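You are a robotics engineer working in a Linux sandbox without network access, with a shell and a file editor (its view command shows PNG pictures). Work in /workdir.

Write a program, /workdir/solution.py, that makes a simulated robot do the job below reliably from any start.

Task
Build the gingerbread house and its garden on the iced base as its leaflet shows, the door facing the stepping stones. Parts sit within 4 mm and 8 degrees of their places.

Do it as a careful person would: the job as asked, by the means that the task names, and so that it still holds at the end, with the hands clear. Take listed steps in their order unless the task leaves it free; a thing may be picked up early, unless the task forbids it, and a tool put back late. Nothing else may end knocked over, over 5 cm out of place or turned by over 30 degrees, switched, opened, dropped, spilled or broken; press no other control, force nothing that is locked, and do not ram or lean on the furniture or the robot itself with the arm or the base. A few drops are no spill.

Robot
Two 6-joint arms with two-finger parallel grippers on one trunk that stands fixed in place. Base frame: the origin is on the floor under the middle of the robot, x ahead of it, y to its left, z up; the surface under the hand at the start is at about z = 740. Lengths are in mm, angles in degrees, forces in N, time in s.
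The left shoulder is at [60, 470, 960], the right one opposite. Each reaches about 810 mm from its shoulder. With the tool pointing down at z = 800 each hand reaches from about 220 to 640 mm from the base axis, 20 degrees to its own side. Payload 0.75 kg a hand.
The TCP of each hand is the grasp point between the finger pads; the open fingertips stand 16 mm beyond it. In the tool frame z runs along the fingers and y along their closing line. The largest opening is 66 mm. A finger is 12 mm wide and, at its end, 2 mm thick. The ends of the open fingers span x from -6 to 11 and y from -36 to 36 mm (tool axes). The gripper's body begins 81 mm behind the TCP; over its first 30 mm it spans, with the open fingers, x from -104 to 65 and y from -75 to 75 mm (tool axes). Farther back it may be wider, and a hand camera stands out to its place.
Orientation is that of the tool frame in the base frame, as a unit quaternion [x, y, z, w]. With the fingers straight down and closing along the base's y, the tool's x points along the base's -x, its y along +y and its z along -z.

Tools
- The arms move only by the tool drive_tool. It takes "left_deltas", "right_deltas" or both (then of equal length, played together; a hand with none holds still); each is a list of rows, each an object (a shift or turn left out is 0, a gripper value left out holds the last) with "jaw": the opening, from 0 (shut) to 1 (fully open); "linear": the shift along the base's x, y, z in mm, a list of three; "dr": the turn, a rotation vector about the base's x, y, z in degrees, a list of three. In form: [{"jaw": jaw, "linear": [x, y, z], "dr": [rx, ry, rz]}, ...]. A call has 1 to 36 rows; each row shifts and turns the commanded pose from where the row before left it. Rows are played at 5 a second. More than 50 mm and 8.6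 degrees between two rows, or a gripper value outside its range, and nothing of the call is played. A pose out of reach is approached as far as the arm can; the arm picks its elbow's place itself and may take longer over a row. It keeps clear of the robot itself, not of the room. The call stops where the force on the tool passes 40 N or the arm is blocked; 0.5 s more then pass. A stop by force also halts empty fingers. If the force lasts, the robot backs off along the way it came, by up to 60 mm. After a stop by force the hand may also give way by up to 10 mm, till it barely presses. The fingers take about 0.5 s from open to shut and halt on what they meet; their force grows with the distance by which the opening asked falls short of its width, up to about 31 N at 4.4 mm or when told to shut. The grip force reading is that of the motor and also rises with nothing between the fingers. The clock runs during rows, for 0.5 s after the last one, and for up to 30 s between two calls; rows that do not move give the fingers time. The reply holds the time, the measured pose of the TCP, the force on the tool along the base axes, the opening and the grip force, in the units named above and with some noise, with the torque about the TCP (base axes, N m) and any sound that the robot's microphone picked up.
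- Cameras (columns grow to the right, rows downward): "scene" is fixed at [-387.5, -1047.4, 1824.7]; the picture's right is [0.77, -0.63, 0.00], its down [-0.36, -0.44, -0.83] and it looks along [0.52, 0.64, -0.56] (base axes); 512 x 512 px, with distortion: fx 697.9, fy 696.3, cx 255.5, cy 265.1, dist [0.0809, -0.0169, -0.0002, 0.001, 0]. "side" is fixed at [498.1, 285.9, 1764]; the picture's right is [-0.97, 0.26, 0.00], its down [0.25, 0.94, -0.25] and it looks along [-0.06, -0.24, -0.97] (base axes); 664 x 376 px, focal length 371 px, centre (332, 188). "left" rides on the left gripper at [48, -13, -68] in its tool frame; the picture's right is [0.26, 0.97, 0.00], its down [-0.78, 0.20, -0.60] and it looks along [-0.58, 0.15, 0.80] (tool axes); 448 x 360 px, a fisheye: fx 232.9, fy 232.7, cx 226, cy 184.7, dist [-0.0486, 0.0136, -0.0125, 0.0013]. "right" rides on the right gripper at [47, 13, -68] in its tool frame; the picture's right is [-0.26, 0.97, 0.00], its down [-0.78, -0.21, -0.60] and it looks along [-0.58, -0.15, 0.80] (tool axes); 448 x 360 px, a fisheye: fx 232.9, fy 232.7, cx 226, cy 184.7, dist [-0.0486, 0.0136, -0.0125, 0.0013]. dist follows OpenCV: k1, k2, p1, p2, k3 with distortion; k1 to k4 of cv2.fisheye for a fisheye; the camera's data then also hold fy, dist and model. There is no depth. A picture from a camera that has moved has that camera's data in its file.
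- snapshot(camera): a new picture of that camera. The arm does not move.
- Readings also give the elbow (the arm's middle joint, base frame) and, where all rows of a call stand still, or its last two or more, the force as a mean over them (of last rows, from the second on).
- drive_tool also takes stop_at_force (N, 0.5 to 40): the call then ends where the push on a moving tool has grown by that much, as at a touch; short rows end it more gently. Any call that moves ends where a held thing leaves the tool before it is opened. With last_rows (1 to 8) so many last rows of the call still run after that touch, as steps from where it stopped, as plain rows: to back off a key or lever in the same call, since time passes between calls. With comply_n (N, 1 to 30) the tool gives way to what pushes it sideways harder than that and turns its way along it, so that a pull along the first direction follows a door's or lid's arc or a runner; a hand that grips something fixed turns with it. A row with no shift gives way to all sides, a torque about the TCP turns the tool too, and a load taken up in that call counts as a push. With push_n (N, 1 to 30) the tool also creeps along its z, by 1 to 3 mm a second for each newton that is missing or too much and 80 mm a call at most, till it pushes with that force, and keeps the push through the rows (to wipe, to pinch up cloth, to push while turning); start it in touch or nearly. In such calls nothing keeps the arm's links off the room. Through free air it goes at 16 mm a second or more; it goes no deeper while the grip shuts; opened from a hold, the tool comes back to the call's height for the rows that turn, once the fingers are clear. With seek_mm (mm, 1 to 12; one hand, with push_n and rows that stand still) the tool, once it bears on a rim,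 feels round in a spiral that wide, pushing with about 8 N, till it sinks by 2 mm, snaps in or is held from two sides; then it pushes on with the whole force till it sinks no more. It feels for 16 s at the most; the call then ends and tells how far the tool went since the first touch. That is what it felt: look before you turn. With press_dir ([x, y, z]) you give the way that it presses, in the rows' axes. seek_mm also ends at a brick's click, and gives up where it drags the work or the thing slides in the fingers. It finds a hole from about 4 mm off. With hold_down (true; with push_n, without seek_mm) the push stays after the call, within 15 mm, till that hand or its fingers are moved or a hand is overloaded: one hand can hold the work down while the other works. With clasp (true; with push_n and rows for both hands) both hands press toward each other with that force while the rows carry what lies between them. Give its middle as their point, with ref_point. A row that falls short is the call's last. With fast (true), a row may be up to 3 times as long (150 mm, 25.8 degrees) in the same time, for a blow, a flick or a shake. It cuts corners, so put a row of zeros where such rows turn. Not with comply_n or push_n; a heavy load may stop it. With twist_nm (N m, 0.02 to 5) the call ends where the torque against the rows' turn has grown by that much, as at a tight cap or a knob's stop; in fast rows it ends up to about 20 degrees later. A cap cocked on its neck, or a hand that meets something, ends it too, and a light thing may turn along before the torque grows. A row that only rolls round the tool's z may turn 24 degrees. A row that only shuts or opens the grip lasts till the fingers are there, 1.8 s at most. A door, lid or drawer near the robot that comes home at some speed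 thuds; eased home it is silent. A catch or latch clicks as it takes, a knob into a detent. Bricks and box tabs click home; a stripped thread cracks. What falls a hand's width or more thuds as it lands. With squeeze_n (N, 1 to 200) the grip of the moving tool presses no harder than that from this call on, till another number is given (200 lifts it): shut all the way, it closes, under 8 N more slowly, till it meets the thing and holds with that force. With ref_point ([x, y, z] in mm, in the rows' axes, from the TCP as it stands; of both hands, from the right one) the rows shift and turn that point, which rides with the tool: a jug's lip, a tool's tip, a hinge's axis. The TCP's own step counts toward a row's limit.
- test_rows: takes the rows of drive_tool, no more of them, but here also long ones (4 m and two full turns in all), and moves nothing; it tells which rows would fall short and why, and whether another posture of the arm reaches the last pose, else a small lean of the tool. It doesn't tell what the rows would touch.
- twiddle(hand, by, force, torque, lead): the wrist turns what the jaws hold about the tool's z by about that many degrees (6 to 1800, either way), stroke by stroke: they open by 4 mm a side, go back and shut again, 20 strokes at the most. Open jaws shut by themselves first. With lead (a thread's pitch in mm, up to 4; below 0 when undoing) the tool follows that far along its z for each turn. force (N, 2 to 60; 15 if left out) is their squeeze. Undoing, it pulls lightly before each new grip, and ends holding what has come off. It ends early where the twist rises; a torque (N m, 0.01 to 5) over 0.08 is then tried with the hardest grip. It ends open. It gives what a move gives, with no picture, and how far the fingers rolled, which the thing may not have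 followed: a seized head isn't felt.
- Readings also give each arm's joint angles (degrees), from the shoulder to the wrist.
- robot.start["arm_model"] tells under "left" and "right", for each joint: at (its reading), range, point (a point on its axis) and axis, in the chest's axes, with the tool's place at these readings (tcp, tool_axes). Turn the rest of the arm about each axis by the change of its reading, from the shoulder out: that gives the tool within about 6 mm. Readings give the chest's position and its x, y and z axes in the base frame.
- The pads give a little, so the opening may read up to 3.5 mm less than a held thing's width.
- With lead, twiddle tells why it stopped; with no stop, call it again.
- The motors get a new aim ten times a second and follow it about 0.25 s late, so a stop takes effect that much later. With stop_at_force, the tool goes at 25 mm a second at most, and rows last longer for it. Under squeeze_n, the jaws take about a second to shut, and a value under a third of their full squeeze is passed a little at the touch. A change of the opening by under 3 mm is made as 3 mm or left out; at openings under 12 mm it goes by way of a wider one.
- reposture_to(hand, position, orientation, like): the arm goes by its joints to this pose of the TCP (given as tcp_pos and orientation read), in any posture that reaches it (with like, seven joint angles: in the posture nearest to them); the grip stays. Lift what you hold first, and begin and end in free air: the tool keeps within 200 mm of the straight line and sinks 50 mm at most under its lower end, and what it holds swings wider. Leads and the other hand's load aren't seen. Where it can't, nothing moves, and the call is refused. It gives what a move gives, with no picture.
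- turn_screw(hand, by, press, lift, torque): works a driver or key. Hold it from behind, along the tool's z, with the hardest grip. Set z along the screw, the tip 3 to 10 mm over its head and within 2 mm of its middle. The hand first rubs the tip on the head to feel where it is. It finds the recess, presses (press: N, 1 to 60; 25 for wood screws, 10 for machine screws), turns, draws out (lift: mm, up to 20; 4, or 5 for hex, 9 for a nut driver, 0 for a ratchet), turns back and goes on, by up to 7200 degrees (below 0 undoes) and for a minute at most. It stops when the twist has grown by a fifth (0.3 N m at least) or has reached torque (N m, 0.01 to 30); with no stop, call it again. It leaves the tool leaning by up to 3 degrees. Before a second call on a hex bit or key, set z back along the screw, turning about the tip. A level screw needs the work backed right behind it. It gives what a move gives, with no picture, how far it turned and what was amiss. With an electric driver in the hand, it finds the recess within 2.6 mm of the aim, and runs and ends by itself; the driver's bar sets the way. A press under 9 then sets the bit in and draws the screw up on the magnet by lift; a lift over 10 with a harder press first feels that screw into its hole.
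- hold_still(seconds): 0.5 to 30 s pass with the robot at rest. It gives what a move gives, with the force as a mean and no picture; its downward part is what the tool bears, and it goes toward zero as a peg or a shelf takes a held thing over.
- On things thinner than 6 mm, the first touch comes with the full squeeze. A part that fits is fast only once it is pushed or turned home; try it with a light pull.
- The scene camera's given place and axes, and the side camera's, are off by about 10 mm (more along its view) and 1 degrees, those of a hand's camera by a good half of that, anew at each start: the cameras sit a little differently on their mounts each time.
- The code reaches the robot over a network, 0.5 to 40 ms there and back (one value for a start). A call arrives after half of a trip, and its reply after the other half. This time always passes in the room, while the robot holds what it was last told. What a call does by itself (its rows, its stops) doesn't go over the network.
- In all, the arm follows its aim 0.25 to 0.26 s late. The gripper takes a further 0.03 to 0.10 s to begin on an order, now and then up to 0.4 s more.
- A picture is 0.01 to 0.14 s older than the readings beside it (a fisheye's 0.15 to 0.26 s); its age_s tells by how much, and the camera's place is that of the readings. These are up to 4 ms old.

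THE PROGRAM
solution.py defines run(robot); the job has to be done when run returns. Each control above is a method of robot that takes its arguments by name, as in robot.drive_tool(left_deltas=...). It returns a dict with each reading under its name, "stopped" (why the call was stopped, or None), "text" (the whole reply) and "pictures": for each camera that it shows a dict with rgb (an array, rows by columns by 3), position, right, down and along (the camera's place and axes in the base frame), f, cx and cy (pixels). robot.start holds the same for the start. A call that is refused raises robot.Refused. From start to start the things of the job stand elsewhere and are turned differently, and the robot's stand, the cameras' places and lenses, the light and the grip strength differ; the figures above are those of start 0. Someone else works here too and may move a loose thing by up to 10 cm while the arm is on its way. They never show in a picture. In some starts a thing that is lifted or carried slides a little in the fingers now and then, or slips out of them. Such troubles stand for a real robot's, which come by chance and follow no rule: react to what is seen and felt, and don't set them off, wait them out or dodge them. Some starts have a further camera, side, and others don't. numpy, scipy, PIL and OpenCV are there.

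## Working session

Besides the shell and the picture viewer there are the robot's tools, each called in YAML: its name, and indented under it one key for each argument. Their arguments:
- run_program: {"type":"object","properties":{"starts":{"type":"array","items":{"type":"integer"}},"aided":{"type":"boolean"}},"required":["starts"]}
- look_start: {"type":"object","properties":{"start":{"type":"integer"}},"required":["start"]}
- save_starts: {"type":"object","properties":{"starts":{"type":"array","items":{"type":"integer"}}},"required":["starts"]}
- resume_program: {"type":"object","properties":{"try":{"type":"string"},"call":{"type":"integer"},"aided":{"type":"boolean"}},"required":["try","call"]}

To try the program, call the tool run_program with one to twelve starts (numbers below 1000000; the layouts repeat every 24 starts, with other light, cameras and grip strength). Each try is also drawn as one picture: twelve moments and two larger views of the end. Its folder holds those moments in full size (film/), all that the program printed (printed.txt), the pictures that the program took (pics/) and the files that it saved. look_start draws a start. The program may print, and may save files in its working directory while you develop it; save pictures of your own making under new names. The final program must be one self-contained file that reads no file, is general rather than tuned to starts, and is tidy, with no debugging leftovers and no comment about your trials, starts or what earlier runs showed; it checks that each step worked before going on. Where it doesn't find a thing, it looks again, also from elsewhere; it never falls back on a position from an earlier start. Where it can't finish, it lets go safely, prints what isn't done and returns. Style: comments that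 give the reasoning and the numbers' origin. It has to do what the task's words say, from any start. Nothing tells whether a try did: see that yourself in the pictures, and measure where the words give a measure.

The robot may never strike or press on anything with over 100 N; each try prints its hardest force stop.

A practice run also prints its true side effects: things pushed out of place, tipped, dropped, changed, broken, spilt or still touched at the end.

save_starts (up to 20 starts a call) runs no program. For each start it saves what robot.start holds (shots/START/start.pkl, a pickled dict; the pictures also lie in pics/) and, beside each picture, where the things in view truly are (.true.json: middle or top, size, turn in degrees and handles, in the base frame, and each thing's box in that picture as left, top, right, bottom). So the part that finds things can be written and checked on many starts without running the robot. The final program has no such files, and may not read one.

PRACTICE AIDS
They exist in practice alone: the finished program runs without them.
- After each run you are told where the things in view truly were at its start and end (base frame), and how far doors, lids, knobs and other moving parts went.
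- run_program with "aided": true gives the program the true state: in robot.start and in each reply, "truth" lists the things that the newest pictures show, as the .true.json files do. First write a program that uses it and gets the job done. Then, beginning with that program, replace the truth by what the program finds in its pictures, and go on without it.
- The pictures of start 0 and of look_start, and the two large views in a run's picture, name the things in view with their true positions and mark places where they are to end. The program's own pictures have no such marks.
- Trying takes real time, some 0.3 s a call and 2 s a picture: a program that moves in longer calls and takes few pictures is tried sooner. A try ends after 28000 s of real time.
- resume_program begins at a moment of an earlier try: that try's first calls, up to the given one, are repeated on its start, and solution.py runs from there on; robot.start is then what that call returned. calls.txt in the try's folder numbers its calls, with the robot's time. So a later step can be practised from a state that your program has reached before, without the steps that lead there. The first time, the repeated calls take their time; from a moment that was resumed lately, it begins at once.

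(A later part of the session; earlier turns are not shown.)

View /workdir/tmp/a.png

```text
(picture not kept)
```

```bash
cd /workdir; cat src/d_edges.py; cat src/g_bench.py
```

```text
# ---------------------------------------------------------------------------------------------
# The edges by which each kind shows in a picture
# ---------------------------------------------------------------------------------------------
# An edge sample is a row of ten numbers: a point, two unit vectors and a bevel. On a solid the
# vectors are the normals of the faces that meet there, and the sample shows where the camera sees
# just one of them. With PAINTED for its bevel it lies on a face: the vectors are that face's
# normal and the way out of the coloured patch.
PAINTED = -1.0


def samples(points, first, second, bevel=0.0):
    points, first, second = (a.reshape(-1, 3) for a in np.broadcast_arrays(points, first, second))
    return np.c_[points, first, second, np.full(len(points), bevel)]


def placed(pose, edges):
    first, second = (edges[:, k:k + 3] @ pose[:3, :3].T for k in (3, 6))
    return np.c_[apply(pose, edges[:, :3]), first, second, edges[:, 9]]


def solid_edges(solid, step=3.5, bevel=0.0):
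    if solid.thick:
        loop = np.vstack([solid.outline, solid.outline[:1]])
        points, normals = (np.insert(a, 1, 0, axis=1) for a in along(loop, step))
        corners, sides = np.insert(solid.outline, 1, 0, axis=1), along(loop, 1e6)[1]
        sides = np.insert(sides, 1, 0, axis=1)
        return np.vstack([row for side in (Y, -Y) for row in (
            samples(points + side * solid.thick / 2, normals, side, bevel),
            samples(corners + side * solid.thick / 5, sides, np.roll(sides, 1, axis=0)))])

    def spun(flat_points, offset=0.0):
        return apply(turn(2, span(0, 345, 15) + offset), np.insert(flat_points, 1, 0, axis=1))

    points, normals = along(solid.half, step)
    sides = np.vstack([[0, -1], along(solid.half, 1e6)[1], [0, 1]])
    rims = solid.half[:, 0] > 2
    return np.vstack([samples(spun(points), spun(normals, -7.5), spun(normals, 7.5)),
                      samples(*(spun(a[rims]) for a in (solid.half, sides[:-1], sides[1:])))])


def opening_edges(corners, step):
    """The rim of a slot, hole or stone in a level face whose colour lies outside it."""
    points, normals = along(np.vstack([corners, corners[:1]])[:, :2], step)
    return samples(np.insert(points, 2, corners[0, 2], axis=1), Z,
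                   -np.insert(normals, 2, 0, axis=1), PAINTED)


def slot_edges(x, y, length, width, height):
    corners = np.array([(1, -1, 0), (1, 1, 0), (-1, 1, 0), (-1, -1, 0)]) / 2 * [length, width, 0]
    return opening_edges(corners + [x, y, height], 4.0 if max(length, width) < 60 else 7.0)


def hole_edges(x, y, radius, height):
    corners = apply(turn(2, span(0, 324, 36)), X * radius / np.cos(np.radians(18)))
    return opening_edges(corners + [x, y, height], 1e6)


def crease_edges(solid):
    """Where two faces of a plate's rim meet: on glossy chocolate they differ much in shade."""
    sides = along(np.vstack([solid.outline, solid.outline[:1]]), 1e6)[1]
    corners, out = (np.insert(a, 1, 0, axis=1)
                    for a in (solid.outline, unit(sides + np.roll(sides, 1, axis=0))))
    return np.vstack([samples(corners + y * Y, out, np.cross(out, Y), PAINTED)
                      for y in (-1.5, 0, 1.5)])


def top_edges(solid, step):
    edges = solid_edges(solid, step)
    return edges[edges[:, 2] > solid.half[:, 1].max() - 0.1]


def roof_edges():
    """The plate, the meringue, and four rows of six arcs of icing that bulge toward the eave."""
    plate, _, knob = SOLIDS['roof']
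    row, arc, phase = grid(span(-27.8, 20.2, 16), 18.33 * span(-2.5, 2.5, 1),
                           (-0.35, -0.12, 0.12, 0.35))
    points = np.c_[row + 9.6 * np.cos(np.pi * phase), arc + 18.33 * phase, 0 * row + 8.8]
    out = unit(np.c_[0 * row + 18.33, 9.6 * np.pi * np.sin(np.pi * phase), 0 * row])
    icing = np.vstack([samples(points + 1.3 * side * out, Z, side * out, PAINTED)
                       for side in (1, -1)] + [placed(shift(*KNOB), solid_edges(knob, 4.4))])
    return {'ginger': placed(shift(*plate.at), solid_edges(plate, 7, 0.6)),
            'sugar': icing[knob.distance(icing[:, :3] + 0.5 * icing[:, 3:6]) > -0.2]}


def lollipop_edges():
    edges = solid_edges(SOLIDS['lollipop'][0], 2.0)
    return {'orange': edges[edges[:, 2] > 1 - BALL_RADIUS],
            'paper': edges[edges[:, 2] < -BALL_RADIUS - 1]}


def on_both_faces(points, out, relief):
    points, out = (np.insert(a, 1, 0, axis=1) for a in (points, out))
    return np.vstack([samples(points + relief * side, side, out, PAINTED) for side in (Y, -Y)])


def dot_edges(height=62.0, radius=5.5, relief=3.7):
    """The round sweet on a gable, whose colour tells the two gables apart."""
    out = apply(turn(2, span(0, 345, 15)), X)[:, :2]
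    return on_both_faces(radius * out + [0, height], out, relief)


def icing_edges(lines, half=1.0, relief=3.5, step=7.0):
    """Lines of icing, 2 mm wide, on a plate; each stands for its mirror image too."""
    points, out = map(np.vstack, zip(*(along(np.array(line, float), step) for line in lines)))
    points, out = (np.vstack([a, (a * [-1, 1])[points[:, 0] > 0]]) for a in (points, out))
    return np.vstack([on_both_faces(points + half * side * out, side * out, relief)
                      for side in (1, -1)])


def window(x, z, half):
    """The bars of a window, each in two halves; those left of the part's middle are left out."""
    rows = [[(x + k * half, z + j * half) for k in (-1, 0, 1) if x + k * half >= 0]
            for j in (-1, 0, 1)]
    return rows + list(zip(*rows))


def leaflet_edges():
    """The card's foot and the lower half of its two sides."""
    face, slant = unit(np.array([-270.0, 0, 125])), unit(np.array([125.0, 0, 270]))
    sides = [samples(span(5, 150, 10)[:, None] * slant - 125 * X + 210 * out, face, out, PAINTED)
             for out in (Y, -Y)]
    foot = samples(span(-200, 200, 20)[:, None] * Y - 125 * X + Z, face, -slant, PAINTED)
    return np.vstack([foot, *sides])


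RACK_FLOOR, RACK_TOP, RACK_SLOTS = 5.0, 16.0, span(-123, 123, 41)
EDGES = {kind: {colour: solid_edges(SOLIDS[kind][0], step, 0.6)} for kind, colour, step in (
    ('wall', 'ginger', 5), ('window gable', 'ginger', 5),
    ('footed tree', 'green', 3.5), ('pointed tree', 'green', 3.5), ('fence', 'cocoa', 3.5),
    ('stem', 'cream', 2.5), ('cap', 'red', 2.5))}
EAVES = [(35, 53.9), (0, 82.9)]
EDGES['door gable'] = {
    'ginger': np.array([edge for edge in EDGES['window gable']['ginger'] if norm(edge[:3]) > 14]),
    'red': dot_edges(),
    'sugar': icing_edges([EAVES, [(16, 3), (16, 28), (13.6, 37.4), (7.8, 43.5), (0, 46)]])}
EDGES['window gable'].update(green=dot_edges(), sugar=icing_edges([EAVES] + window(0, 28, 12)))
EDGES['wall']['sugar'] = icing_edges(window(16, 35, 9))
EDGES['fence']['sugar'] = icing_edges([[(0, 15.8), (22, 15.8)]], 1.1, 3.1, 4.0)
EDGES['fence']['gloss'] = crease_edges(SOLIDS['fence'][0])
EDGES['leaflet'] = {'sugar': leaflet_edges()}
EDGES['lollipop'] = lollipop_edges()
EDGES['roof'] = roof_edges()
EDGES['candy stick'] = {'red': np.vstack([   # bands of 10 mm, red and white by turns
    solid_edges(Solid([(4.5, z - 5), (4.5, z + 5)])) for z in span(-50, 50, 20)])}
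EDGES['base'] = {'white': np.vstack([top_edges(SOLIDS['base'][1], 12)]
                                    + [slot_edges(*slot, BASE_TOP) for slot in SLOTS]
                                    + [hole_edges(*hole, BASE_TOP) for hole in HOLES + STONES])}
EDGES['rack'] = {'wood': np.vstack([top_edges(SOLIDS['rack'][0], 14)] + [
    slot_edges(x, 0, 8.2, 186, RACK_TOP) for x in RACK_SLOTS])}
# The block is nearly of the table's colour; its holes and the sweets on it make it stand out.
EDGES['block'] = {
    'wood': np.vstack([solid_edges(SOLIDS['block'][0], 9)] + [
        hole_edges(-18, y, radius, 20) for y, radius in ((69, 2.8), (23, 2.8), (-23, 4.4))]),
    'red': np.vstack([placed(shift(27.5, 0, 24.5) @ turn(0, 90), EDGES['candy stick']['red']),
                      placed(shift(-18, -68, 20), EDGES['cap']['red'])])}
# Outlines of what looks just like chocolate: the slots with their shadows, and the stones.
DARK = {'base': [slot_edges(x, y, a + 1, b + 1, BASE_TOP)[:, :3] for x, y, a, b in SLOTS]
        + [hole_edges(*stone, BASE_TOP)[:, :3] for stone in STONES],
        'rack': [slot_edges(x, 0, 9.2, 187, RACK_TOP)[:, :3] for x in RACK_SLOTS]}


# ---------------------------------------------------------------------------------------------
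# The bench: what stands where, and how the arms get about without touching it
# ---------------------------------------------------------------------------------------------

def ball_gaps(a, b):
    """The least gap between each cloud of balls in a and the one cloud b."""
    p, q = a[..., :3], b[:, :3]
    squares = (p ** 2).sum(-1, keepdims=True) + (q ** 2).sum(-1) - 2 * p @ q.T
    return (np.sqrt(np.maximum(squares, 0)) - a[..., 3:] - b[:, 3]).min((-1, -2))


def gap_to(balls, things):
    """The least gap between each cloud of balls and these things, as far as it is under 30 mm."""
    points, gaps = balls[..., :3], np.full(balls.shape[:-2], 30.0)
    low, high = points.reshape(-1, 3).min(0) - 70, points.reshape(-1, 3).max(0) + 70
    for thing in things:
        if norm(thing.centre - np.clip(thing.centre, low, high)) < norm(thing.size):
            gaps = np.minimum(gaps, (thing.distance(points) - balls[..., 3]).min(-1))
    return gaps


def off_platform(balls):
    """The least gap between each cloud of balls and the platform on which the robot stands."""
    return (np.maximum(balls[..., 0] - 170, balls[..., 2] - 835) - balls[..., 3]).min(-1)


def from_side(way, weight=0.06):
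    """A wish for Bench.post: to be seen from that direction."""
    return lambda ways, _: weight * angle_between(ways, way)


def across(pose, rise=0.7 * Z, weight=0.12):
    """A wish for Bench.post: to see a plate, or what a hand holds, from either of its faces."""
    sides = unit(np.outer([1, -1], pose[:3, 1]) + rise)
    return lambda ways, _: weight * angle_between(ways[:, None], sides).min(1)


class Bench:
    ROOMY = 22.0   # the gap kept on free moves: the arm strays up to 10 mm from its path
    ALOOF = 34.0   # the gap kept from the other arm: nearer, the robot cuts moves short

    def __init__(self, robot):
        self.robot = robot
        self.arms = [Arm(robot, name) for name in ('left', 'right')]
        self.things = []
        self.base = self.rack = None
        # Till the table is surveyed: keep over the tallest part, and short of a leaning leaflet.
        self.floor, self.far_end = TABLE + 115, 650.0
        self.left_end, self.right_end = np.inf, -np.inf   # of the room for the kit
        self.idle = self.setbacks = 0   # the steps, and the mishaps, since a part last went in
        self.random = np.random.default_rng(0)
        self.balance = {arm: np.ones(3, np.float32) for arm in self.arms}

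    def other(self, arm):
        return self.arms[arm is self.arms[0]]

    def whim(self, shape=None):
        """A chance cost that grows while nothing gets done, so that no plan fails over and over."""
        return (1.5 * self.setbacks + 0.5 * max(self.idle - 5, 0)) * self.random.random(shape)

    def standing(self, *but):
        """The things that are in no hand."""
        loads = [arm.load for arm in self.arms]
        return [thing for thing in self.things if thing not in but and thing not in loads]

    def clearance(self, balls, things):
        """The least gap between each cloud of balls and the room with these things in it."""
        x, y, z = np.moveaxis(balls[..., :3], -1, 0)
        gaps = np.minimum(z - self.floor, np.hypot(x - 20, y) - 60)   # the robot's post
        shoulders = np.stack([x - 60, np.abs(y) - 470, np.maximum(z - 980, 0)], -1)
        gaps = np.minimum(gaps, norm(shoulders) - 100)                # and its shoulders
        gaps = np.minimum(gaps, 0.9 * (self.far_end - x) + 0.42 * (z - TABLE))
        # To the left of the rack stands someone else's work, up to 80 mm high.
        beside = np.maximum(self.left_end - y, 310 - x)
        gaps = np.minimum(gaps, np.maximum(beside, z - TABLE - 80))
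        return np.min([(gaps - balls[..., 3]).min(-1), off_platform(balls), gap_to(balls, things)],
                      axis=0)

    def room_for(self, arm, q, gap=None, mind_other=True):
        """The gap that an arm would have in each posture, from the room and the other arm."""
        balls = arm.balls(q, gap)
        gaps = self.clearance(balls, self.standing())
        if not mind_other:
            return gaps
        between = ball_gaps(balls, self.other(arm).reserved())
        return np.minimum(gaps, between * self.ROOMY / self.ALOOF)

    def detours(self, arm, goal, tight):
        """Lists of postures through which a way may lead, the plainest first.

        A tight end is best left, or come to, from above or along the fingers.
        """
        def off(pose, up, back):
            return [arm.solve(arm.lifted(pose @ shift(z=-back), up))] if up or back else []

        def length(ends):
            return sum(sum(end) or 300 * (gap < self.ROOMY - 3) for end, gap in zip(ends, tight))

        ends = [(0, 0), (50, 0), (0, 50), (110, 0), (50, 70)]
        for first, last in sorted(itertools.product(ends, ends), key=length):
            yield off(arm.pose, *first) + off(goal, *last)
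        random = np.random.default_rng(0)
        for spread in np.linspace(0, 1, 24):
            first, last = (off(pose, random.uniform(10, 90), random.uniform(0, 70))[0]
                           for pose in (arm.pose, goal))
            middle = (first + last) / 2 + random.normal(size=6) * 25 * spread
            middle[:3] += (arm.solve(arm.home) - middle)[:3] * random.uniform(0.3, 1)
            yield [first, np.clip(middle, JOINT_LOW, JOINT_HIGH), last]

    def way(self, arm, goal, gap, roomy):
        """Joint postures, one a row, that lead to the goal pose clear of everything, or None.

        Near its ends, where it is slow, a way may be as tight as those ends are.
        """
        start, end = arm.q, arm.solve(goal)
        width = max(arm.gap, gap or 0)
        tight = self.room_for(arm, np.array([start, end]), width) - 2.5
        for corners in self.detours(arm, goal, tight) if self.room_for(arm, end, gap) > 0 else []:
            corners = np.array([start, *corners, end])
            fine = np.vstack([np.linspace(a, b, int(np.abs(b - a).max() / 2) + 2)[:-1]
                              for a, b in zip(corners[:-1], corners[1:])] + [end])
            poses = arm.forward(fine)
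            shifts = norm(np.diff(poses[:, :3, 3], axis=0))
            turns = np.degrees(norm(np.diff(poses[:, :3, :3], axis=0).reshape(-1, 9)) / np.sqrt(2))
            gone = np.r_[0, np.cumsum(np.maximum(shifts, 2 * turns))]
            leeway = 0.25 * np.maximum(np.array([gone, gone[-1] - gone]) - 45, 0)
            needed = np.minimum(roomy, (tight[:, None] + leeway).min(0))
            if all((self.room_for(arm, fine[k::5], width) >= needed[k::5]).all()
                   for k in (0, 2, 4) if k < len(fine)):
                pace = np.interp(needed[1:], (6, self.ROOMY), (0.3, 1))
                rows = np.max([shifts / 44, turns / 7.6, np.abs(np.diff(fine, axis=0)).max(1) / 10],
                              axis=0)
                rows = np.r_[0, np.cumsum(rows / pace + 1e-6)]
                at = eased(rows[-1]) * rows[-1]
                return np.transpose([np.interp(at, rows, joint) for joint in fine.T])
        return None

    def travel(self, arm, goal, gap=None, shoo=True, must=True):
        """A free move. The other arm goes home first if it is in the way and may be shooed."""
        other = self.other(arm)
        crowded = shoo and ball_gaps(arm.balls(arm.solve(goal), gap), other.balls()) < self.ALOOF
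        path = None if crowded else self.way(arm, goal, gap, self.ROOMY)
        if path is None and shoo:
            with contextlib.suppress(Trouble):
                self.send_home(other)
            path = self.way(arm, goal, gap, self.ROOMY)
        if path is None and must:
            path = self.way(arm, goal, gap, self.ROOMY / 2)
        if path is None and must and goal is not arm.home:
            self.send_home(arm)
            path = self.way(arm, goal, gap, self.ROOMY / 2)
        if path is not None:
            arm.trim *= 0.6   # what was learnt at one spot holds only in part at the next
            arm.anchor()
            arm.follow(path, gap)
        elif must:
            raise Trouble(f'no free way for the {arm.name} arm')
        return path is not None

    def send_home(self, arm):
        if norm(difference(arm.pose, arm.home)) > 25:
            self.travel(arm, arm.home, shoo=False)

    def snap(self, arm):
        """A picture from where the arm stands. The still row first brings fresh readings."""
        arm.play([arm.order])
        picture = self.robot.snapshot(camera=arm.name)['pictures'][arm.name]
        hands = np.vstack([arm.balls(loaded=False)[:2 * len(FINGER)],
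                           self.other(arm).balls(loaded=False)])
        view = View(picture, arm.pose @ arm.mount, hands)
        view.balance = self.balance[arm]
        return view

    def look(self, *args, **options):
        return self.snap(self.post(*args, **options))

    def post(self, spots, arms=None, distances=(170, 220, 280), wish=from_side(Z), but=(),
             shoo=True):
        """Send an empty hand to the best place from which its camera sees these points.

        `wish` adds a cost, in seconds of travel, for each way to the eye and its posture.
        """
        spots = np.reshape(spots, (-1, 3))
        distance, slope, bearing, roll = grid(distances, (5, 20, 35, 50, 65, 80), span(0, 330, 30),
                                              span(0, 330, 30))
        # The fingers fill the picture's lower half, so the middle goes 16 degrees above its axis.
        cameras = (shift(*spots.mean(0)) @ turn(2, bearing) @ turn(1, slope) @ shift(z=distance)
                   @ turn(0, 180) @ turn(2, roll) @ turn(0, -16))
        offers = []
        for arm in arms or [arm for arm in self.arms if not arm.load]:
            poses = cameras @ inverse(arm.mount)
            index = np.flatnonzero(arm.slack(poses) > 5)
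            q = arm.solve(poses[index])
            costs = np.abs(q - arm.q).max(1) / 45 + (distance[index] - distances[0]) / 25
            costs += wish(unit(cameras[index, :3, 3] - spots.mean(0)), q) + self.whim(len(q))
            offers += [(cost, i, self.arms.index(arm), poses[i], False)
                       for cost, i in zip(costs, index)]
        # Each offer is weighed roughly, then with what hides the points, then tried.
        heapq.heapify(offers)
        things, sight, tries = [t for t in self.things if t not in but], {}, 0
        while offers and tries < 10:
            cost, i, side, pose, weighed = heapq.heappop(offers)
            arm = self.arms[side]
            q, blockers = arm.solve(pose), self.other(arm).balls(loaded=False)
            if not weighed:
                eye = side, i // 12   # twelve rolls share one place
                if eye not in sight:
                    sight[eye] = in_sight(cameras[i, :3, 3], spots, blockers, things).mean()
                if sight[eye] > 0.15 and self.room_for(arm, q, OPEN, not shoo) > self.ROOMY:
                    crowded = ball_gaps(arm.balls(q, OPEN), blockers) < self.ALOOF
                    cost += 14 * (1 - sight[eye]) + 3 * crowded
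                    heapq.heappush(offers, (cost, i, side, pose, True))
                continue
            with contextlib.suppress(Trouble):
                if self.travel(arm, pose, OPEN, shoo, must=tries > 3):
                    return arm
            tries += 1
        raise Trouble('no place to look from')
```

```bash
cd /workdir; cat src/l_handle.py | head -520
```

```text
# ---------------------------------------------------------------------------------------------
# Handling
# ---------------------------------------------------------------------------------------------

def at_rest(kind, seat):
    return raised(seat, -FALL.get(kind, 0))


class Handler(Planner):
    """Single actions. Each checks its outcome and raises Trouble if that is not as meant."""

    def opening(self, tool, width, things):
        """The widest handy opening that keeps the fingers off the neighbours."""
        gaps = np.minimum(width + np.array([26, 20, 15, 11, 7]), OPEN)
        room = self.clearance(carried(tool, hand_balls(gaps)), things)
        spare = gap_to(carried(tool, padded_fingers(gaps)), things)
        return gaps[np.argmax((room >= min(room[-1] - 0.5, 5)) & (spare > min(spare[-1], 0) - 1))]

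    def close_on(self, arm, thing, grasp, width):
        """Go in along the fingers, in steps too short to harm what they may land on; then shut."""
        tool, gap, giver = thing.pose @ grasp, arm.gap, self.other(arm)
        shared = giver.load is thing
        for back, pace, within in ((BACK - 6, 10, 2.5), (25, 8, 4), (14, 8, 1.8), (0, 5, 1.4)):
            goal = tool @ shift(z=-back)
            arm.glide(goal, pace)
            arm.settle(goal, within)
            blocked = (inverse(goal) @ arm.pose)[2, 3] < -4.5
            if blocked:
                arm.barred.append(tool)
                break
        if shared and not blocked:
            giver.grip(0, min(SQUEEZE[thing.kind], EASED))
        if blocked or not arm.shut_on(thing.kind, width):
            arm.grip(gap)
            if shared:
                giver.grip(0, SQUEEZE[thing.kind])
            arm.glide(tool @ shift(z=-BACK))
            thing.lost = not shared
            raise Trouble(f'the {thing.kind} was missed')
        arm.load, arm.hold, arm.grasp, arm.width = thing, inverse(grasp), grasp, width
        thing.seat, thing.cramped, arm.faults = None, False, 0

    def let_go(self, arm, gap=None):
        """Take the tension out of the arm, open, and back off along the fingers."""
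        gap = gap or self.opening(arm.pose, arm.width, self.standing())
        arm.follow(arm.q[None], free=False)
        arm.load = None
        arm.grip(gap)
        arm.glide(arm.pose @ shift(z=-BACK - 8), 7)

    def lift(self, arm):
        """Raise a load by 24 mm: straight up, or if it lay, on a slant that shuns what is built."""
        ways = 24 * np.vstack([Z, Z + 0.6 * turn(2, span(0, 330, 30))[:, :3, 0]])
        steps = np.multiply.outer([0.4, 1], np.c_[ways, np.zeros(len(ways))])
        balls = arm.balls()[:-len(FOREARM_BALLS)] + steps[:, :, None]
        room = np.minimum(gap_to(balls, self.built()).min(0), 10)
        best = 0 if arm.load.pose[2, 2] > 0.7 else np.argmax(room > room.max() - 1.5)
        arm.glide(moved(arm.pose, ways[best]), 6)

    def pick(self, thing, arm, grasp, width, trust):
        """Take a part up, unless a last look speaks against its pose and that is not trusted."""
        tool = thing.pose @ grasp
        self.travel(arm, tool @ shift(z=-BACK), self.opening(tool, width, self.standing(thing)))
        leaning = upright(thing.kind, thing.pose)
        fit = self.refit(thing.kind, thing.pose, [self.snap(arm)], [thing], [1 if leaning else 0.5])
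        if fit.share > 0.4 and misfit(thing, fit.pose)[0] < (14 if leaning else 5):
            # Pictures do not tell a round part's spin, so the hand must not swing along with that.
            thing.pose = (swung(thing.pose, fit.pose[:3, 3], fit.pose[:3, 2]) if thing.kind in ROUND
                          else fit.pose)
        elif fit.count > 15 and not trust:
            return False
        self.close_on(arm, thing, grasp, width)
        self.lift(arm)
        self.gauge(arm, [self.snap(arm)])
        return True

    def gauge(self, arm, views):
        """Measure how the load sits in the hand; returns whether it was made out."""
        pose = (self.find_lollipop if arm.load.kind == 'lollipop' else self.find_load)(arm, views)
        if pose is not None:
            arm.hold, arm.load.pose = inverse(arm.pose) @ pose, pose
        return pose is not None

    def find_load(self, arm, views):
        """A load can slide and turn between the pads."""
        kind, pads, fits = arm.load.kind, shift(TIP_X, 0, 8), []
        slip = difference(pads, arm.hold @ arm.grasp @ pads)
        spread = np.array([2, 1, 2, 3, 4, 3])
        if kind in ('candy stick', 'stem') or kind in PLATES and arm.width < 8:
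            # Its faces lie flush with the pads, whatever earlier pictures have made of it.
            slip, spread = slip * [1, 0, 1, 0, 1, 0], np.array([2, 0.8, 2, 0.9, 3, 0.9])
        guess = arm.pose @ pads @ nudge(slip) @ inverse(arm.grasp @ pads)

        def fit(guess, loose):
            fit = Fit(kind, guess, views, spread * [loose, 1, loose, 1, loose, 1], self.standing(),
                      arm.pose @ pads)
            between = apply(arm.pose @ pads, np.outer((-6, 0, 6), Z))
            fit.match *= fit.thing.distance(between).min() < 4   # else the fingers would be empty
            return fit

        for loose in (1, 2, 4, 8):
            fits.append(fit(guess, loose))
            if fits[-1].match > (0.65 if loose < 4 else 0.4):
                break
        best = max(fits, key=lambda fit: fit.match - 0.04 * fits.index(fit))
        if best.match < 0.55 and len(views) > 1:   # it may be too far off for a fit to get there
            x, z, angle = grid(span(-18, 18, 2), span(-18, 18, 2), span(-32, 32, 4))
            guesses = arm.pose @ pads @ shift(x, 0, z) @ turn(1, angle) @ inverse(arm.grasp @ pads)
            scores = agreements(kind, guesses, best.sights, 2)
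            for _ in range(4):
                top = scores.argmax()
                scores[np.hypot(x - x[top], z - z[top]) + np.abs(angle - angle[top]) / 3 < 7] = 0
                best = max(best, fit(guesses[top], 1), key=lambda fit: fit.match)
        return best.pose if best.match > 0.4 else None

    def find_lollipop(self, arm, views):
        """Its ball rolls any way between the pads. The first view, the hand's own, places the ball;
        it takes a second one to tell how far the stick leans toward that camera.
        """
        if unseen('lollipop', arm.hold):
            return None
        ball = Fit('lollipop', arm.load.pose, views[:1], [1.5, 1, 1.5, 0.01, 0.01, 0.01],
                   self.standing(), moved(arm.pose, (arm.load.pose - arm.pose)[:3, 3]),
                   {'glaze': EDGES['lollipop']['orange']})
        pose, scores = find_stick(views, ball.pose, self.built())
        return pose if ball.match > 0.4 and scores.sum() > 0.13 * len(views) else None

    def hand_over(self, giver, seat_costs):
        taker, thing = self.other(giver), giver.load
        grasp, width = self.plan_pass(giver, seat_costs)
        self.travel(giver, self.plan_meeting(giver, grasp, width))
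        views, bound = [self.snap(giver)], taker.solve(thing.pose @ grasp)

        def wish(ways, q):
            return across(giver.pose, 0 * Z)(ways, q) + np.abs(q - bound).max(1) / 45

        with contextlib.suppress(Trouble):
            views.append(self.look(thing.centre, [taker], (170, 220, 280, 350), wish, [thing],
                                   shoo=False))
        self.gauge(giver, views)
        grasp, width = self.plan_pass(giver, seat_costs, taker_only=True)
        self.travel(taker, thing.pose @ grasp @ shift(z=-BACK - 15), width + 16, shoo=False)
        self.close_on(taker, thing, grasp, width)
        self.let_go(giver, giver.width + 16)
        taker.check_load()

    def put_down(self, arm, pose):
        """Set the load down on the table or in the rack. If the fingers get there first, it falls
        the last bit.
        """
        def tool(height):
            tool = pose @ inverse(arm.hold)
            lowest = np.min(carried(tool, hand_balls(arm.gap)) @ [0, 0, 1, -1])
            return raised(tool, height + max(TABLE - lowest, 0))

        thing = arm.load
        self.travel(arm, tool(25))
        views = [self.snap(arm)]
        self.gauge(arm, views)
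        if apart(arm.pose, tool(25)) > 70:
            raise Trouble(f'the {thing.kind} has shifted in the hand')
        if upright(thing.kind, pose):   # feel for the slot, farther to its sides each time
            rack = self.fit('rack', self.rack.pose, views, [self.rack], 0.5).pose
            for pose in rack @ inverse(self.rack.pose) @ pose @ shift(y=[0, 1, -1, 2, -2, 3, -3]):
                arm.glide(tool(15), 4)
                arm.settle(tool(15), 1.2)
                arm.glide(tool(6), 3, free=False)
                if (arm.pose - tool(6))[2, 3] < 2.6:
                    break
            else:
                raise Trouble(f'the {thing.kind} does not go into the rack')
        arm.glide(tool(5), 6)
        arm.glide(tool(-1.5), 3, free=False)
        self.let_go(arm)
        thing.pose = pose

    def put_away(self, arm):
        """A step toward a free hand. A plate held by its faces cannot lie flat: it is racked."""
        kind = arm.load.kind
        if kind not in PLATES or arm.width > 8:
            return self.put_down(arm, self.plan_put_down(arm))
        places = self.rack_places(kind)
        cost, pose = min((self.plan_seating(arm, place) for place in places),
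                         key=lambda offer: offer[0] + self.whim())
        if np.isfinite(cost):
            return self.put_down(arm, pose)
        costs = {each: np.min([self.offers(each, kind, place) for place in places], axis=(0, 2))
                 for each in self.arms}
        return self.hand_over(arm, costs)

    def sight_base(self, views):
        """Follow the base if it has moved; then take each view's own error out by it."""
        others, poses = [thing for thing in self.things if thing is not self.base], [self.base.pose]

        def share(fits):
            return sum(fit.match * fit.count for fit in fits) / (1 + sum(fit.count for fit in fits))

        # A few edges hardly tell its turn, so that is kept unless another matches far better.
        fit = Fit('base', self.base.pose, views, [2.5, 2.5, 0.2, 0.03, 0.03, 0.25], others)
        if fit.match < 0.75:
            turned = self.fit('base', self.base.pose, views, [self.base])
            fit = turned if turned.match > fit.match + 0.15 else fit
        if fit.match > 0.4 and fit.count > 30:
            pose = flat(*fit.pose[:2, 3], yaw_of(fit.pose), self.base.pose[2, 3])
            # In a long step one edge may have been taken for another: it has to prove better.
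            poses = [pose] + poses * bool(norm(difference(self.base.pose, pose)) > 2.5)
        fits = max(([Fit('base', pose, [view], [0.7, 0.7, 0.7, 0.15, 0.15, 0.15], others)
                     for view in views] for pose in poses), key=share)
        # The more often it turns out to have stayed, the less a mere glimpse counts.
        if fit.match < 0.4 and share(fits) < 0.55 and fit.count > 30 + 40 * self.setbacks:
            raise Trouble('the base is no longer where it was')
        self.place_base(fits[0].guess if fits else self.base.pose)
        for view, fit in zip(views, fits):
            view.pose = self.base.pose @ inverse(fit.pose) @ view.pose

    def watch(self, arm, watchers, seat=None):
        """Bring the base's pose and the load's up to date; returns whether the load was made out.

        After a catch at a seat, also see that what the load is to rest on still stands.
        """
        views = [self.snap(each) for each in watchers]
        self.sight_base(views)
        for thing in self.bearers(arm.load.kind, seat) if seat is not None else ():
            fit = self.refit(thing.kind, thing.pose, views, [thing], [1])
            if fit.count > 60 and fit.match > 0.5 and misfit(thing, fit.pose)[1] > 9:
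                raise Trouble(f'the {thing.kind} has been knocked')
        return self.gauge(arm, views)

    def lower(self, arm, seat, watchers, catches):
        """One try at bringing the load down into its seat. Where it catches, it bears only with
        what 4 mm of the soft arm give, some 3 N, and the pictures show that it has stayed behind.
        """
        # The pictures may mislead by some tenths of a millimetre: the aim spirals outward.
        load, stray = arm.load, np.sqrt(catches) * turn(2, 137.5 * catches)[:3, 0]
        stray *= 0.55 if load.kind == 'lollipop' else 0.35
        stages = [inverse(self.base.pose) @ np.array(poses)
                  for poses in self.plan_entry(arm, moved(self.base.pose @ seat, stray))]
        feet = load.middle + np.outer([1, -1], FOOT.get(load.kind, 0) * X)
        feet -= load.size[2] * Z * bool(GATES[load.kind])

        def tool(place, height=0):
            return raised(self.base.pose @ place, height) @ inverse(arm.hold)

        # A move down through free air tells the friction for the last bit, which goes the same way.
        arm.glide(tool(stages[0][0], 16), 5)
        arm.glide(tool(stages[0][0], 7), 4)
        arm.settle(tool(stages[0][0], 7), 1.3)
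        for places in stages:
            cost = crowding(tool(seat)[None], arm.width, self.standing(), self.clearance, -2.5)
            if np.isinf(cost):
                return False   # the load has turned in the hand, which would now brush something
            depth = (arm.pose - tool(places[0]))[2, 3]
            if depth > 12 and places is not stages[0]:   # before a long way, feel that it is free
                arm.glide(tool(places[0], depth - 8), 3, free=False)
                if (arm.pose - tool(places[0], depth - 8))[2, 3] > 4.5 + 0.2 * catches:
                    return False
            for place in places:
                arm.glide(tool(place), 5 if ENTRY[load.kind] > 20 else 3, free=False)
            vital = load.kind in PLATES or load.kind == 'lollipop' and places is stages[0]
            if not self.watch(arm, watchers) and vital:
                return False
            heights, aims = apply(np.array([load.pose, self.base.pose @ place]), feet)[..., 2]
            behind = (heights - aims)[aims < aims.min() + 1].max()
            # Well past its last gate a part drops home by itself, whatever the pictures say.
            last = max(4.5, min(GATES[load.kind], default=0) / 3) + 0.2 * catches
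            if not -8 < behind < (last if places is stages[-1] else 2.4):
                return False
            if load.kind == 'lollipop' and misfit(load, self.base.pose @ seat)[1] > 10:
                return False   # its end has landed beside the hole, and the ball has rolled
        aside = norm((load.centre - apply(self.base.pose @ seat, load.middle))[:2])
        # A roof and the candy stick have nothing to guide them.
        farthest = 3 + 0.2 * catches if GATES[load.kind] else min(1.5 + 0.4 * catches, 3)
        angle = misfit(load, self.base.pose @ seat)[1]
        return aside < farthest and angle < (10 if load.kind in ('cap', 'lollipop') else 6)

    def seat(self, arm, seat):
        """Build the load in at its seat on the base, and return pictures of it.

        If the load turns out to sit wrong in the hand for that, it is kept and there are none.
        """
        thing, helper, entry = arm.load, self.other(arm), ENTRY[arm.load.kind]
        hover = entry + 13
        arm.faults += 1

        def suits(most=180.0):
            nonlocal seat
            cost, pose = self.plan_seating(arm, self.base.pose @ seat)
            seat = inverse(self.base.pose) @ pose
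            return (np.isfinite(cost + unseen(thing.kind, arm.hold))
                    and norm(difference(thing.pose, pose)[3:]) <= most)

        def tool(height):
            return raised(self.base.pose @ seat @ inverse(arm.hold), height)

        # First from above all that is built, in case the base was moved meanwhile.
        suits()
        top = max(each.centre[2] + 50 for each in [self.base, *self.riders(self.base)])
        self.travel(arm, arm.lifted(tool(0), max(top - (self.base.pose @ seat)[2, 3], entry + 25)))
        seen = self.watch(arm, [arm])
        if not suits() or thing.kind == 'lollipop' and not seen:
            return []
        self.travel(arm, tool(hover))
        tilted = self.base.pose @ seat @ turn(1, entry_tilt(thing.kind) * np.array([-1, 0, 1]))
        arm.claim = arm.solve(np.array([*tilted @ inverse(arm.hold), tool(0) @ shift(z=-BACK)]))
        target = apply(self.base.pose @ seat, PART_BALLS[thing.kind][:, :3]) + entry * Z
        wish = across(tool(0))
        if thing.kind == 'roof':   # aslant: face on, its height over the gables would not show
            wish = across(self.base.pose @ seat, (self.base.pose @ seat)[:3, 2])
        elif thing.kind == 'lollipop':   # from low down, and crosswise to the hand's own camera
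            wish = across(turn(2, heading((tool(0) @ arm.mount)[:3, 3] - target[0])), 0.45 * Z, 0.2)
            target = target[:8]   # its stick
        watchers = [arm]
        try:
            with contextlib.suppress(Trouble):
                watchers.append(self.post(target, [helper], wish=wish, but=[thing], shoo=False))
            for catches in range(12):
                seen = self.watch(arm, watchers, seat if catches else None)
                if not suits(25) or thing.kind == 'lollipop' and not seen:
                    return []
                if self.lower(arm, seat, watchers, catches):
                    self.let_go(arm)
                    thing.seat, thing.pose = seat, self.base.pose @ seat
                    return [self.snap(each) for each in watchers]
                arm.glide(raised(arm.pose, hover - (arm.pose - tool(0))[2, 3]), 5, free=False)
                arm.anchor()
            arm.faults += 1
            raise Trouble(f'the {thing.kind} does not go in')
        finally:
            arm.claim = None

    def slide(self, thing, seat):
        """Push the candy stick along the ridge to its seat, by the upper half of its end."""
        rest = at_rest(thing.kind, seat)
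        off = apply(inverse(self.base.pose @ rest), thing.centre)[2]
        way = -np.sign(off) * rest[:3, 2]
        tilt, lean, roll = grid(span(-15, 15, 10), span(-20, 20, 10), (0, 180))
        tools = (shift(*rest[:3, 3] - thing.size[2] * way) @ turn(2, heading(way))
                 @ turn(0, lean) @ aim(0, tilt, roll) @ fingertips())
        costs = np.array([self.effort(arm, self.base.pose @ moved(tools, -8 * way), -7.0, thing)
                          + self.whim(len(tools)) for arm in self.arms])
        if np.isinf(costs.min()):
            raise Trouble(f'the {thing.kind} cannot be reached')
        side, best = np.unravel_index(costs.argmin(), costs.shape)
        arm, tools = self.arms[side], shift(*np.outer(-way, span(0, 15, 0.5))) @ tools[best]
        end = tools[np.argmax(gap_to(carried(tools, hand_balls(0)), [Thing(thing.kind, rest)]) > 0)]
        start = moved(end, -(abs(off) + 5) * way)
        self.travel(arm, self.base.pose @ start @ shift(z=-BACK), 0)
        self.sight_base([self.snap(arm)])
        for tool, pace in ((raised(start, 9), 8), (start, 3)):
            arm.glide(self.base.pose @ tool, pace)
            arm.settle(self.base.pose @ tool, 1.2)
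        for tool, pace in ((end, 2), (raised(start, 9), 5), (start @ shift(z=-BACK), 8)):
            arm.glide(self.base.pose @ tool, pace)
        thing.seat, thing.pose = seat, self.base.pose @ seat

    def bearers(self, kind, seat):
        """The built-in parts on which a part at this seat rests."""
        return [thing for thing in self.built()
                if kind in BEARS.get(thing.kind, ()) and norm((thing.seat - seat)[:2, 3]) < 62]

    def drag(self, holder, step):
        """Wedge the shut fingertips into a free slot and draw the holder along with them."""
        arm, tool = self.plan_drag(holder, step)
        self.travel(arm, tool @ shift(z=-BACK), 0)
        fit = self.fit(holder.kind, holder.pose, [self.snap(arm)], [holder], 0.5)
        if fit.match < 0.3:
            raise Trouble(f'the {holder.kind} is no longer where it was')
        for tool in fit.pose @ inverse(holder.pose) @ tool @ shift(y=[0, -2, 2, -4, 4]):
            arm.glide(raised(tool, 9))
            arm.settle(raised(tool, 9), 1.2)
            arm.glide(raised(tool, -9), 4, free=False)   # the tips wedge 5 mm deep, under some 5 N
            wedged = (arm.pose - tool)[2, 3] < TIP_HALF * abs(tool[2, 0]) - 1   # by its low corner
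            if wedged:
                break
        start, lead = arm.pose, np.zeros(3)
        shares = [*np.linspace(0, 1, int(norm(step) / 20) + 2)[1:], 1, 1]
        # Pulling lifts the soft arm. Pushing bears it down, and more of that would jam the holder.
        depth = 12 - 7 * max(unit(step) @ unit((start[:3, 3] - arm.shoulder) * [1, 1, 0]), 0)
        try:
            for share in shares if wedged else ():
                goal = moved(tool, share * step)
                arm.play([arm.order_for(arm.solve(raised(moved(goal, lead), -depth)))], lag=90)
                # The soft arm trails by some 25 mm; the order leads it by as much.
                lead = np.clip(lead + 0.5 * (goal - arm.pose)[:3, 3] * [1, 1, 0], -40, 40)
        except Trouble:   # it has jammed; the rest of the way is planned anew
            self.idle += 3
        self.shift_holder(holder, moved(holder.pose, (arm.pose - start)[:3, 3] * [1, 1, 0]))
        arm.anchor()
        arm.glide(raised(arm.pose, 30), 6)

    def shift_holder(self, holder, pose):
        for thing in self.riders(holder):
            thing.pose = pose @ inverse(holder.pose) @ thing.pose
        holder.pose = pose
```

```bash
cd /workdir; cat src/l_handle.py | tail -n +521; cat src/h_calibrate.py; cat tmp/data.py
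```

```text
# ---------------------------------------------------------------------------------------------
# Calibration on the iced base
# ---------------------------------------------------------------------------------------------

class Calibration:
    """Finds each arm's joint offsets and camera mount from many views of the base.

    The task gives the tool as 2 to 6 degrees off its readings and a hand camera as some
    millimetres and half a degree off its mount; DOUBT shares that out over the twelve unknowns.
    """
    DOUBT = np.array([1.2, 0.5, 0.5, 2.5, 1.5, 2.5, 4.0, 4.0, 8.0, 0.6, 0.6, 0.6])
    SCATTER = np.array([0.3, 0.3, 0.3, 0.06, 0.06, 0.06])   # of a pose, due to the readings

    def __init__(self, arms):
        self.arms, self.sightings, self.values = arms, [], np.zeros(25)
        self.moves = [0]   # the sightings before which the base has been moved

    def add(self, arm, view, fit):
        """Take in one fit of the base, update the arms and return the base's pose."""
        weights = np.linalg.cholesky(np.linalg.inv(
            np.linalg.inv(fit.information + 1e-3 * np.eye(6)) + np.diag(self.SCATTER ** 2))).T
        self.sightings.append((self.arms.index(arm), arm.reading, weights, fit.pose,
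                               inverse(fit.pose) @ view.pose))
        worst, result = self.solve(self.moves)
        if worst > 6:   # someone has moved the base: find out when
            splits = [self.moves + [k] for k in range(self.moves[-1] + 1, len(self.sightings))]
            for moves in splits:
                trial = self.solve(moves)[1]
                if trial.cost < result.cost - 15:
                    result, self.moves = trial, moves
        self.values = result.x[:25]
        for each, values in zip(self.arms, self.values[:24].reshape(2, 12)):
            each.zero, each.mount = values[:6], each.given_mount @ nudge(values[6:])
        return flat(*result.x[-3:], TABLE + self.values[24])

    def base_moved(self):
        self.moves = sorted({*self.moves, len(self.sightings)})

    def solve(self, moves):
        side, readings, weights, rough, seen = (np.array(a) for a in zip(*self.sightings))
        stay = np.searchsorted(moves, np.arange(len(side)), 'right') - 1

        def errors(values):
            cameras = np.zeros((len(side), 4, 4))
            for k, (arm, own) in enumerate(zip(self.arms, values[:24].reshape(2, 12))):
                cameras[side == k] = (arm.forward(readings[side == k] + own[:6])
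                                      @ arm.given_mount @ nudge(own[6:]))
            places = flat(*values[25:].reshape(-1, 3)[stay].T, TABLE + values[24])
            off = seen @ inverse(cameras) @ places
            turns = np.degrees(off[:, [2, 0, 1], [1, 2, 0]] - off[:, [1, 2, 0], [2, 0, 1]]) / 2
            misfit = np.einsum('nij,nj->ni', weights, np.c_[off[:, :3, 3], turns])
            return np.r_[values[:25] / np.r_[self.DOUBT, self.DOUBT, 1.0], misfit.ravel()]

        first = np.c_[rough[moves, :2, 3], yaw_of(rough[moves])]
        result = least_squares(errors, np.r_[self.values, first.ravel()], method='lm')
        return np.abs(result.fun).max(), result
from vt1 import *
import glob
def raw(run):
    P=[pickle.load(open(f,'rb')) for f in sorted(glob.glob(f'/workdir/runs/{run}/log*.pkl'))]
    return {k:sum((p[k] for p in P),[]) for k in ('views','moves')}
def load(path):
    L=raw(path); out=[]
    for d in L['views']:
        p={**d['pic'],'rgb':cv2.imdecode(d['pic']['rgb'],1)}
        v=View(p,d['pose'],d['hands']); v.balance=d['balance']; v.d=d; out.append(v)
    return out,L
def label(im,t):
    im=np.ascontiguousarray(im); cv2.putText(im,str(t),(4,14),0,.5,(0,255,255),1,cv2.LINE_AA); return im
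def bgr(v): return np.uint8(v.rgb[...,::-1])
NAMES={'iced base':'base','side wall':'wall','footed tree half':'footed tree','pointed tree half':'pointed tree','door gable':'door gable','window gable':'window gable','chocolate fence':'fence','lollipop':'lollipop','roof panel':'roof','meringue stalk':'stem'}
def true_things(tr,G=np.eye(4)):
    out=[]
    for t in tr:
        k=NAMES[t['name']]; th=Thing(k,np.eye(4)); th.raw=t
        th.pose=G@flat(*t['centre'][:2],t['yaw'],t['centre'][2])@shift(*-th.middle); out.append(th)
    return out
def start_truth(k):
    import glob
    best={}
    for f in glob.glob(f'/workdir/shots/{k%24}/pics/*.true.json'):
        T=json.load(open(f))['things']
        if len(T)>len(best): best=T
    return best
def scene(run,k):
    V,L=load(f'{run}_start{k}'); tr=start_truth(k); mine=[t for t in V[-1].d['things'] if t[0]=='base'][0][1]
    G=mine@inverse(true_things(tr)[0].pose); return V,true_things(tr,G),G
def recal(V):
    "early views get the final calibration"
    for v in V:
        last=[w for w in V if w.d['arm']==v.d['arm']][-1].d
        v.pose=Chain(v.d['arm']).forward(v.d['reading']+last['zero'])@last['mount']; v.balance=last['balance']
def mosaic(views,level=TABLE,cell=1.6,others=(),f=lambda v:v.rgb[...,::-1]):
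    xs,ys=span(150,860,cell),span(-600,560,cell)
    ground=np.stack(np.broadcast_arrays(xs[::-1,None],ys[::-1],level),-1); tot=1e-9; acc=0
    for v in views:
        c=ground[::4,::4]; w=((v.eye[2]-level)*250/norm(c-v.eye)**2)**4*v.shows(c.reshape(-1,3),others).reshape(c.shape[:2])
        w,px=(cv2.warpAffine(np.float32(a),np.eye(2,3)*4,ground.shape[1::-1],borderMode=cv2.BORDER_REPLICATE) for a in (w,v.project(c)))
        w=w**2; tot=tot+w[...,None]; acc=acc+w[...,None]*sample(np.ascontiguousarray(f(v)),px)
    return np.uint8(acc/tot)
STEM={k:(860-2*(y-356*(k//3)),560-2*(x-581*(k%3))) for k,(x,y) in enumerate([(441,189),(883,237),(1419,286),(406,459),(1010,438),(1560,603),(285,986),(1045,823),(1614,964),(452,1331),(1016,1172),(1578,1318)])}
def zoom(v,im,P,r=20,k=4):
    p=v.project(np.array([P],float))[0]; return cv2.resize(cv2.getRectSubPix(im,(2*r,2*r),(float(p[0]),float(p[1]))),None,fx=k,fy=k,interpolation=cv2.INTER_NEAREST)
```

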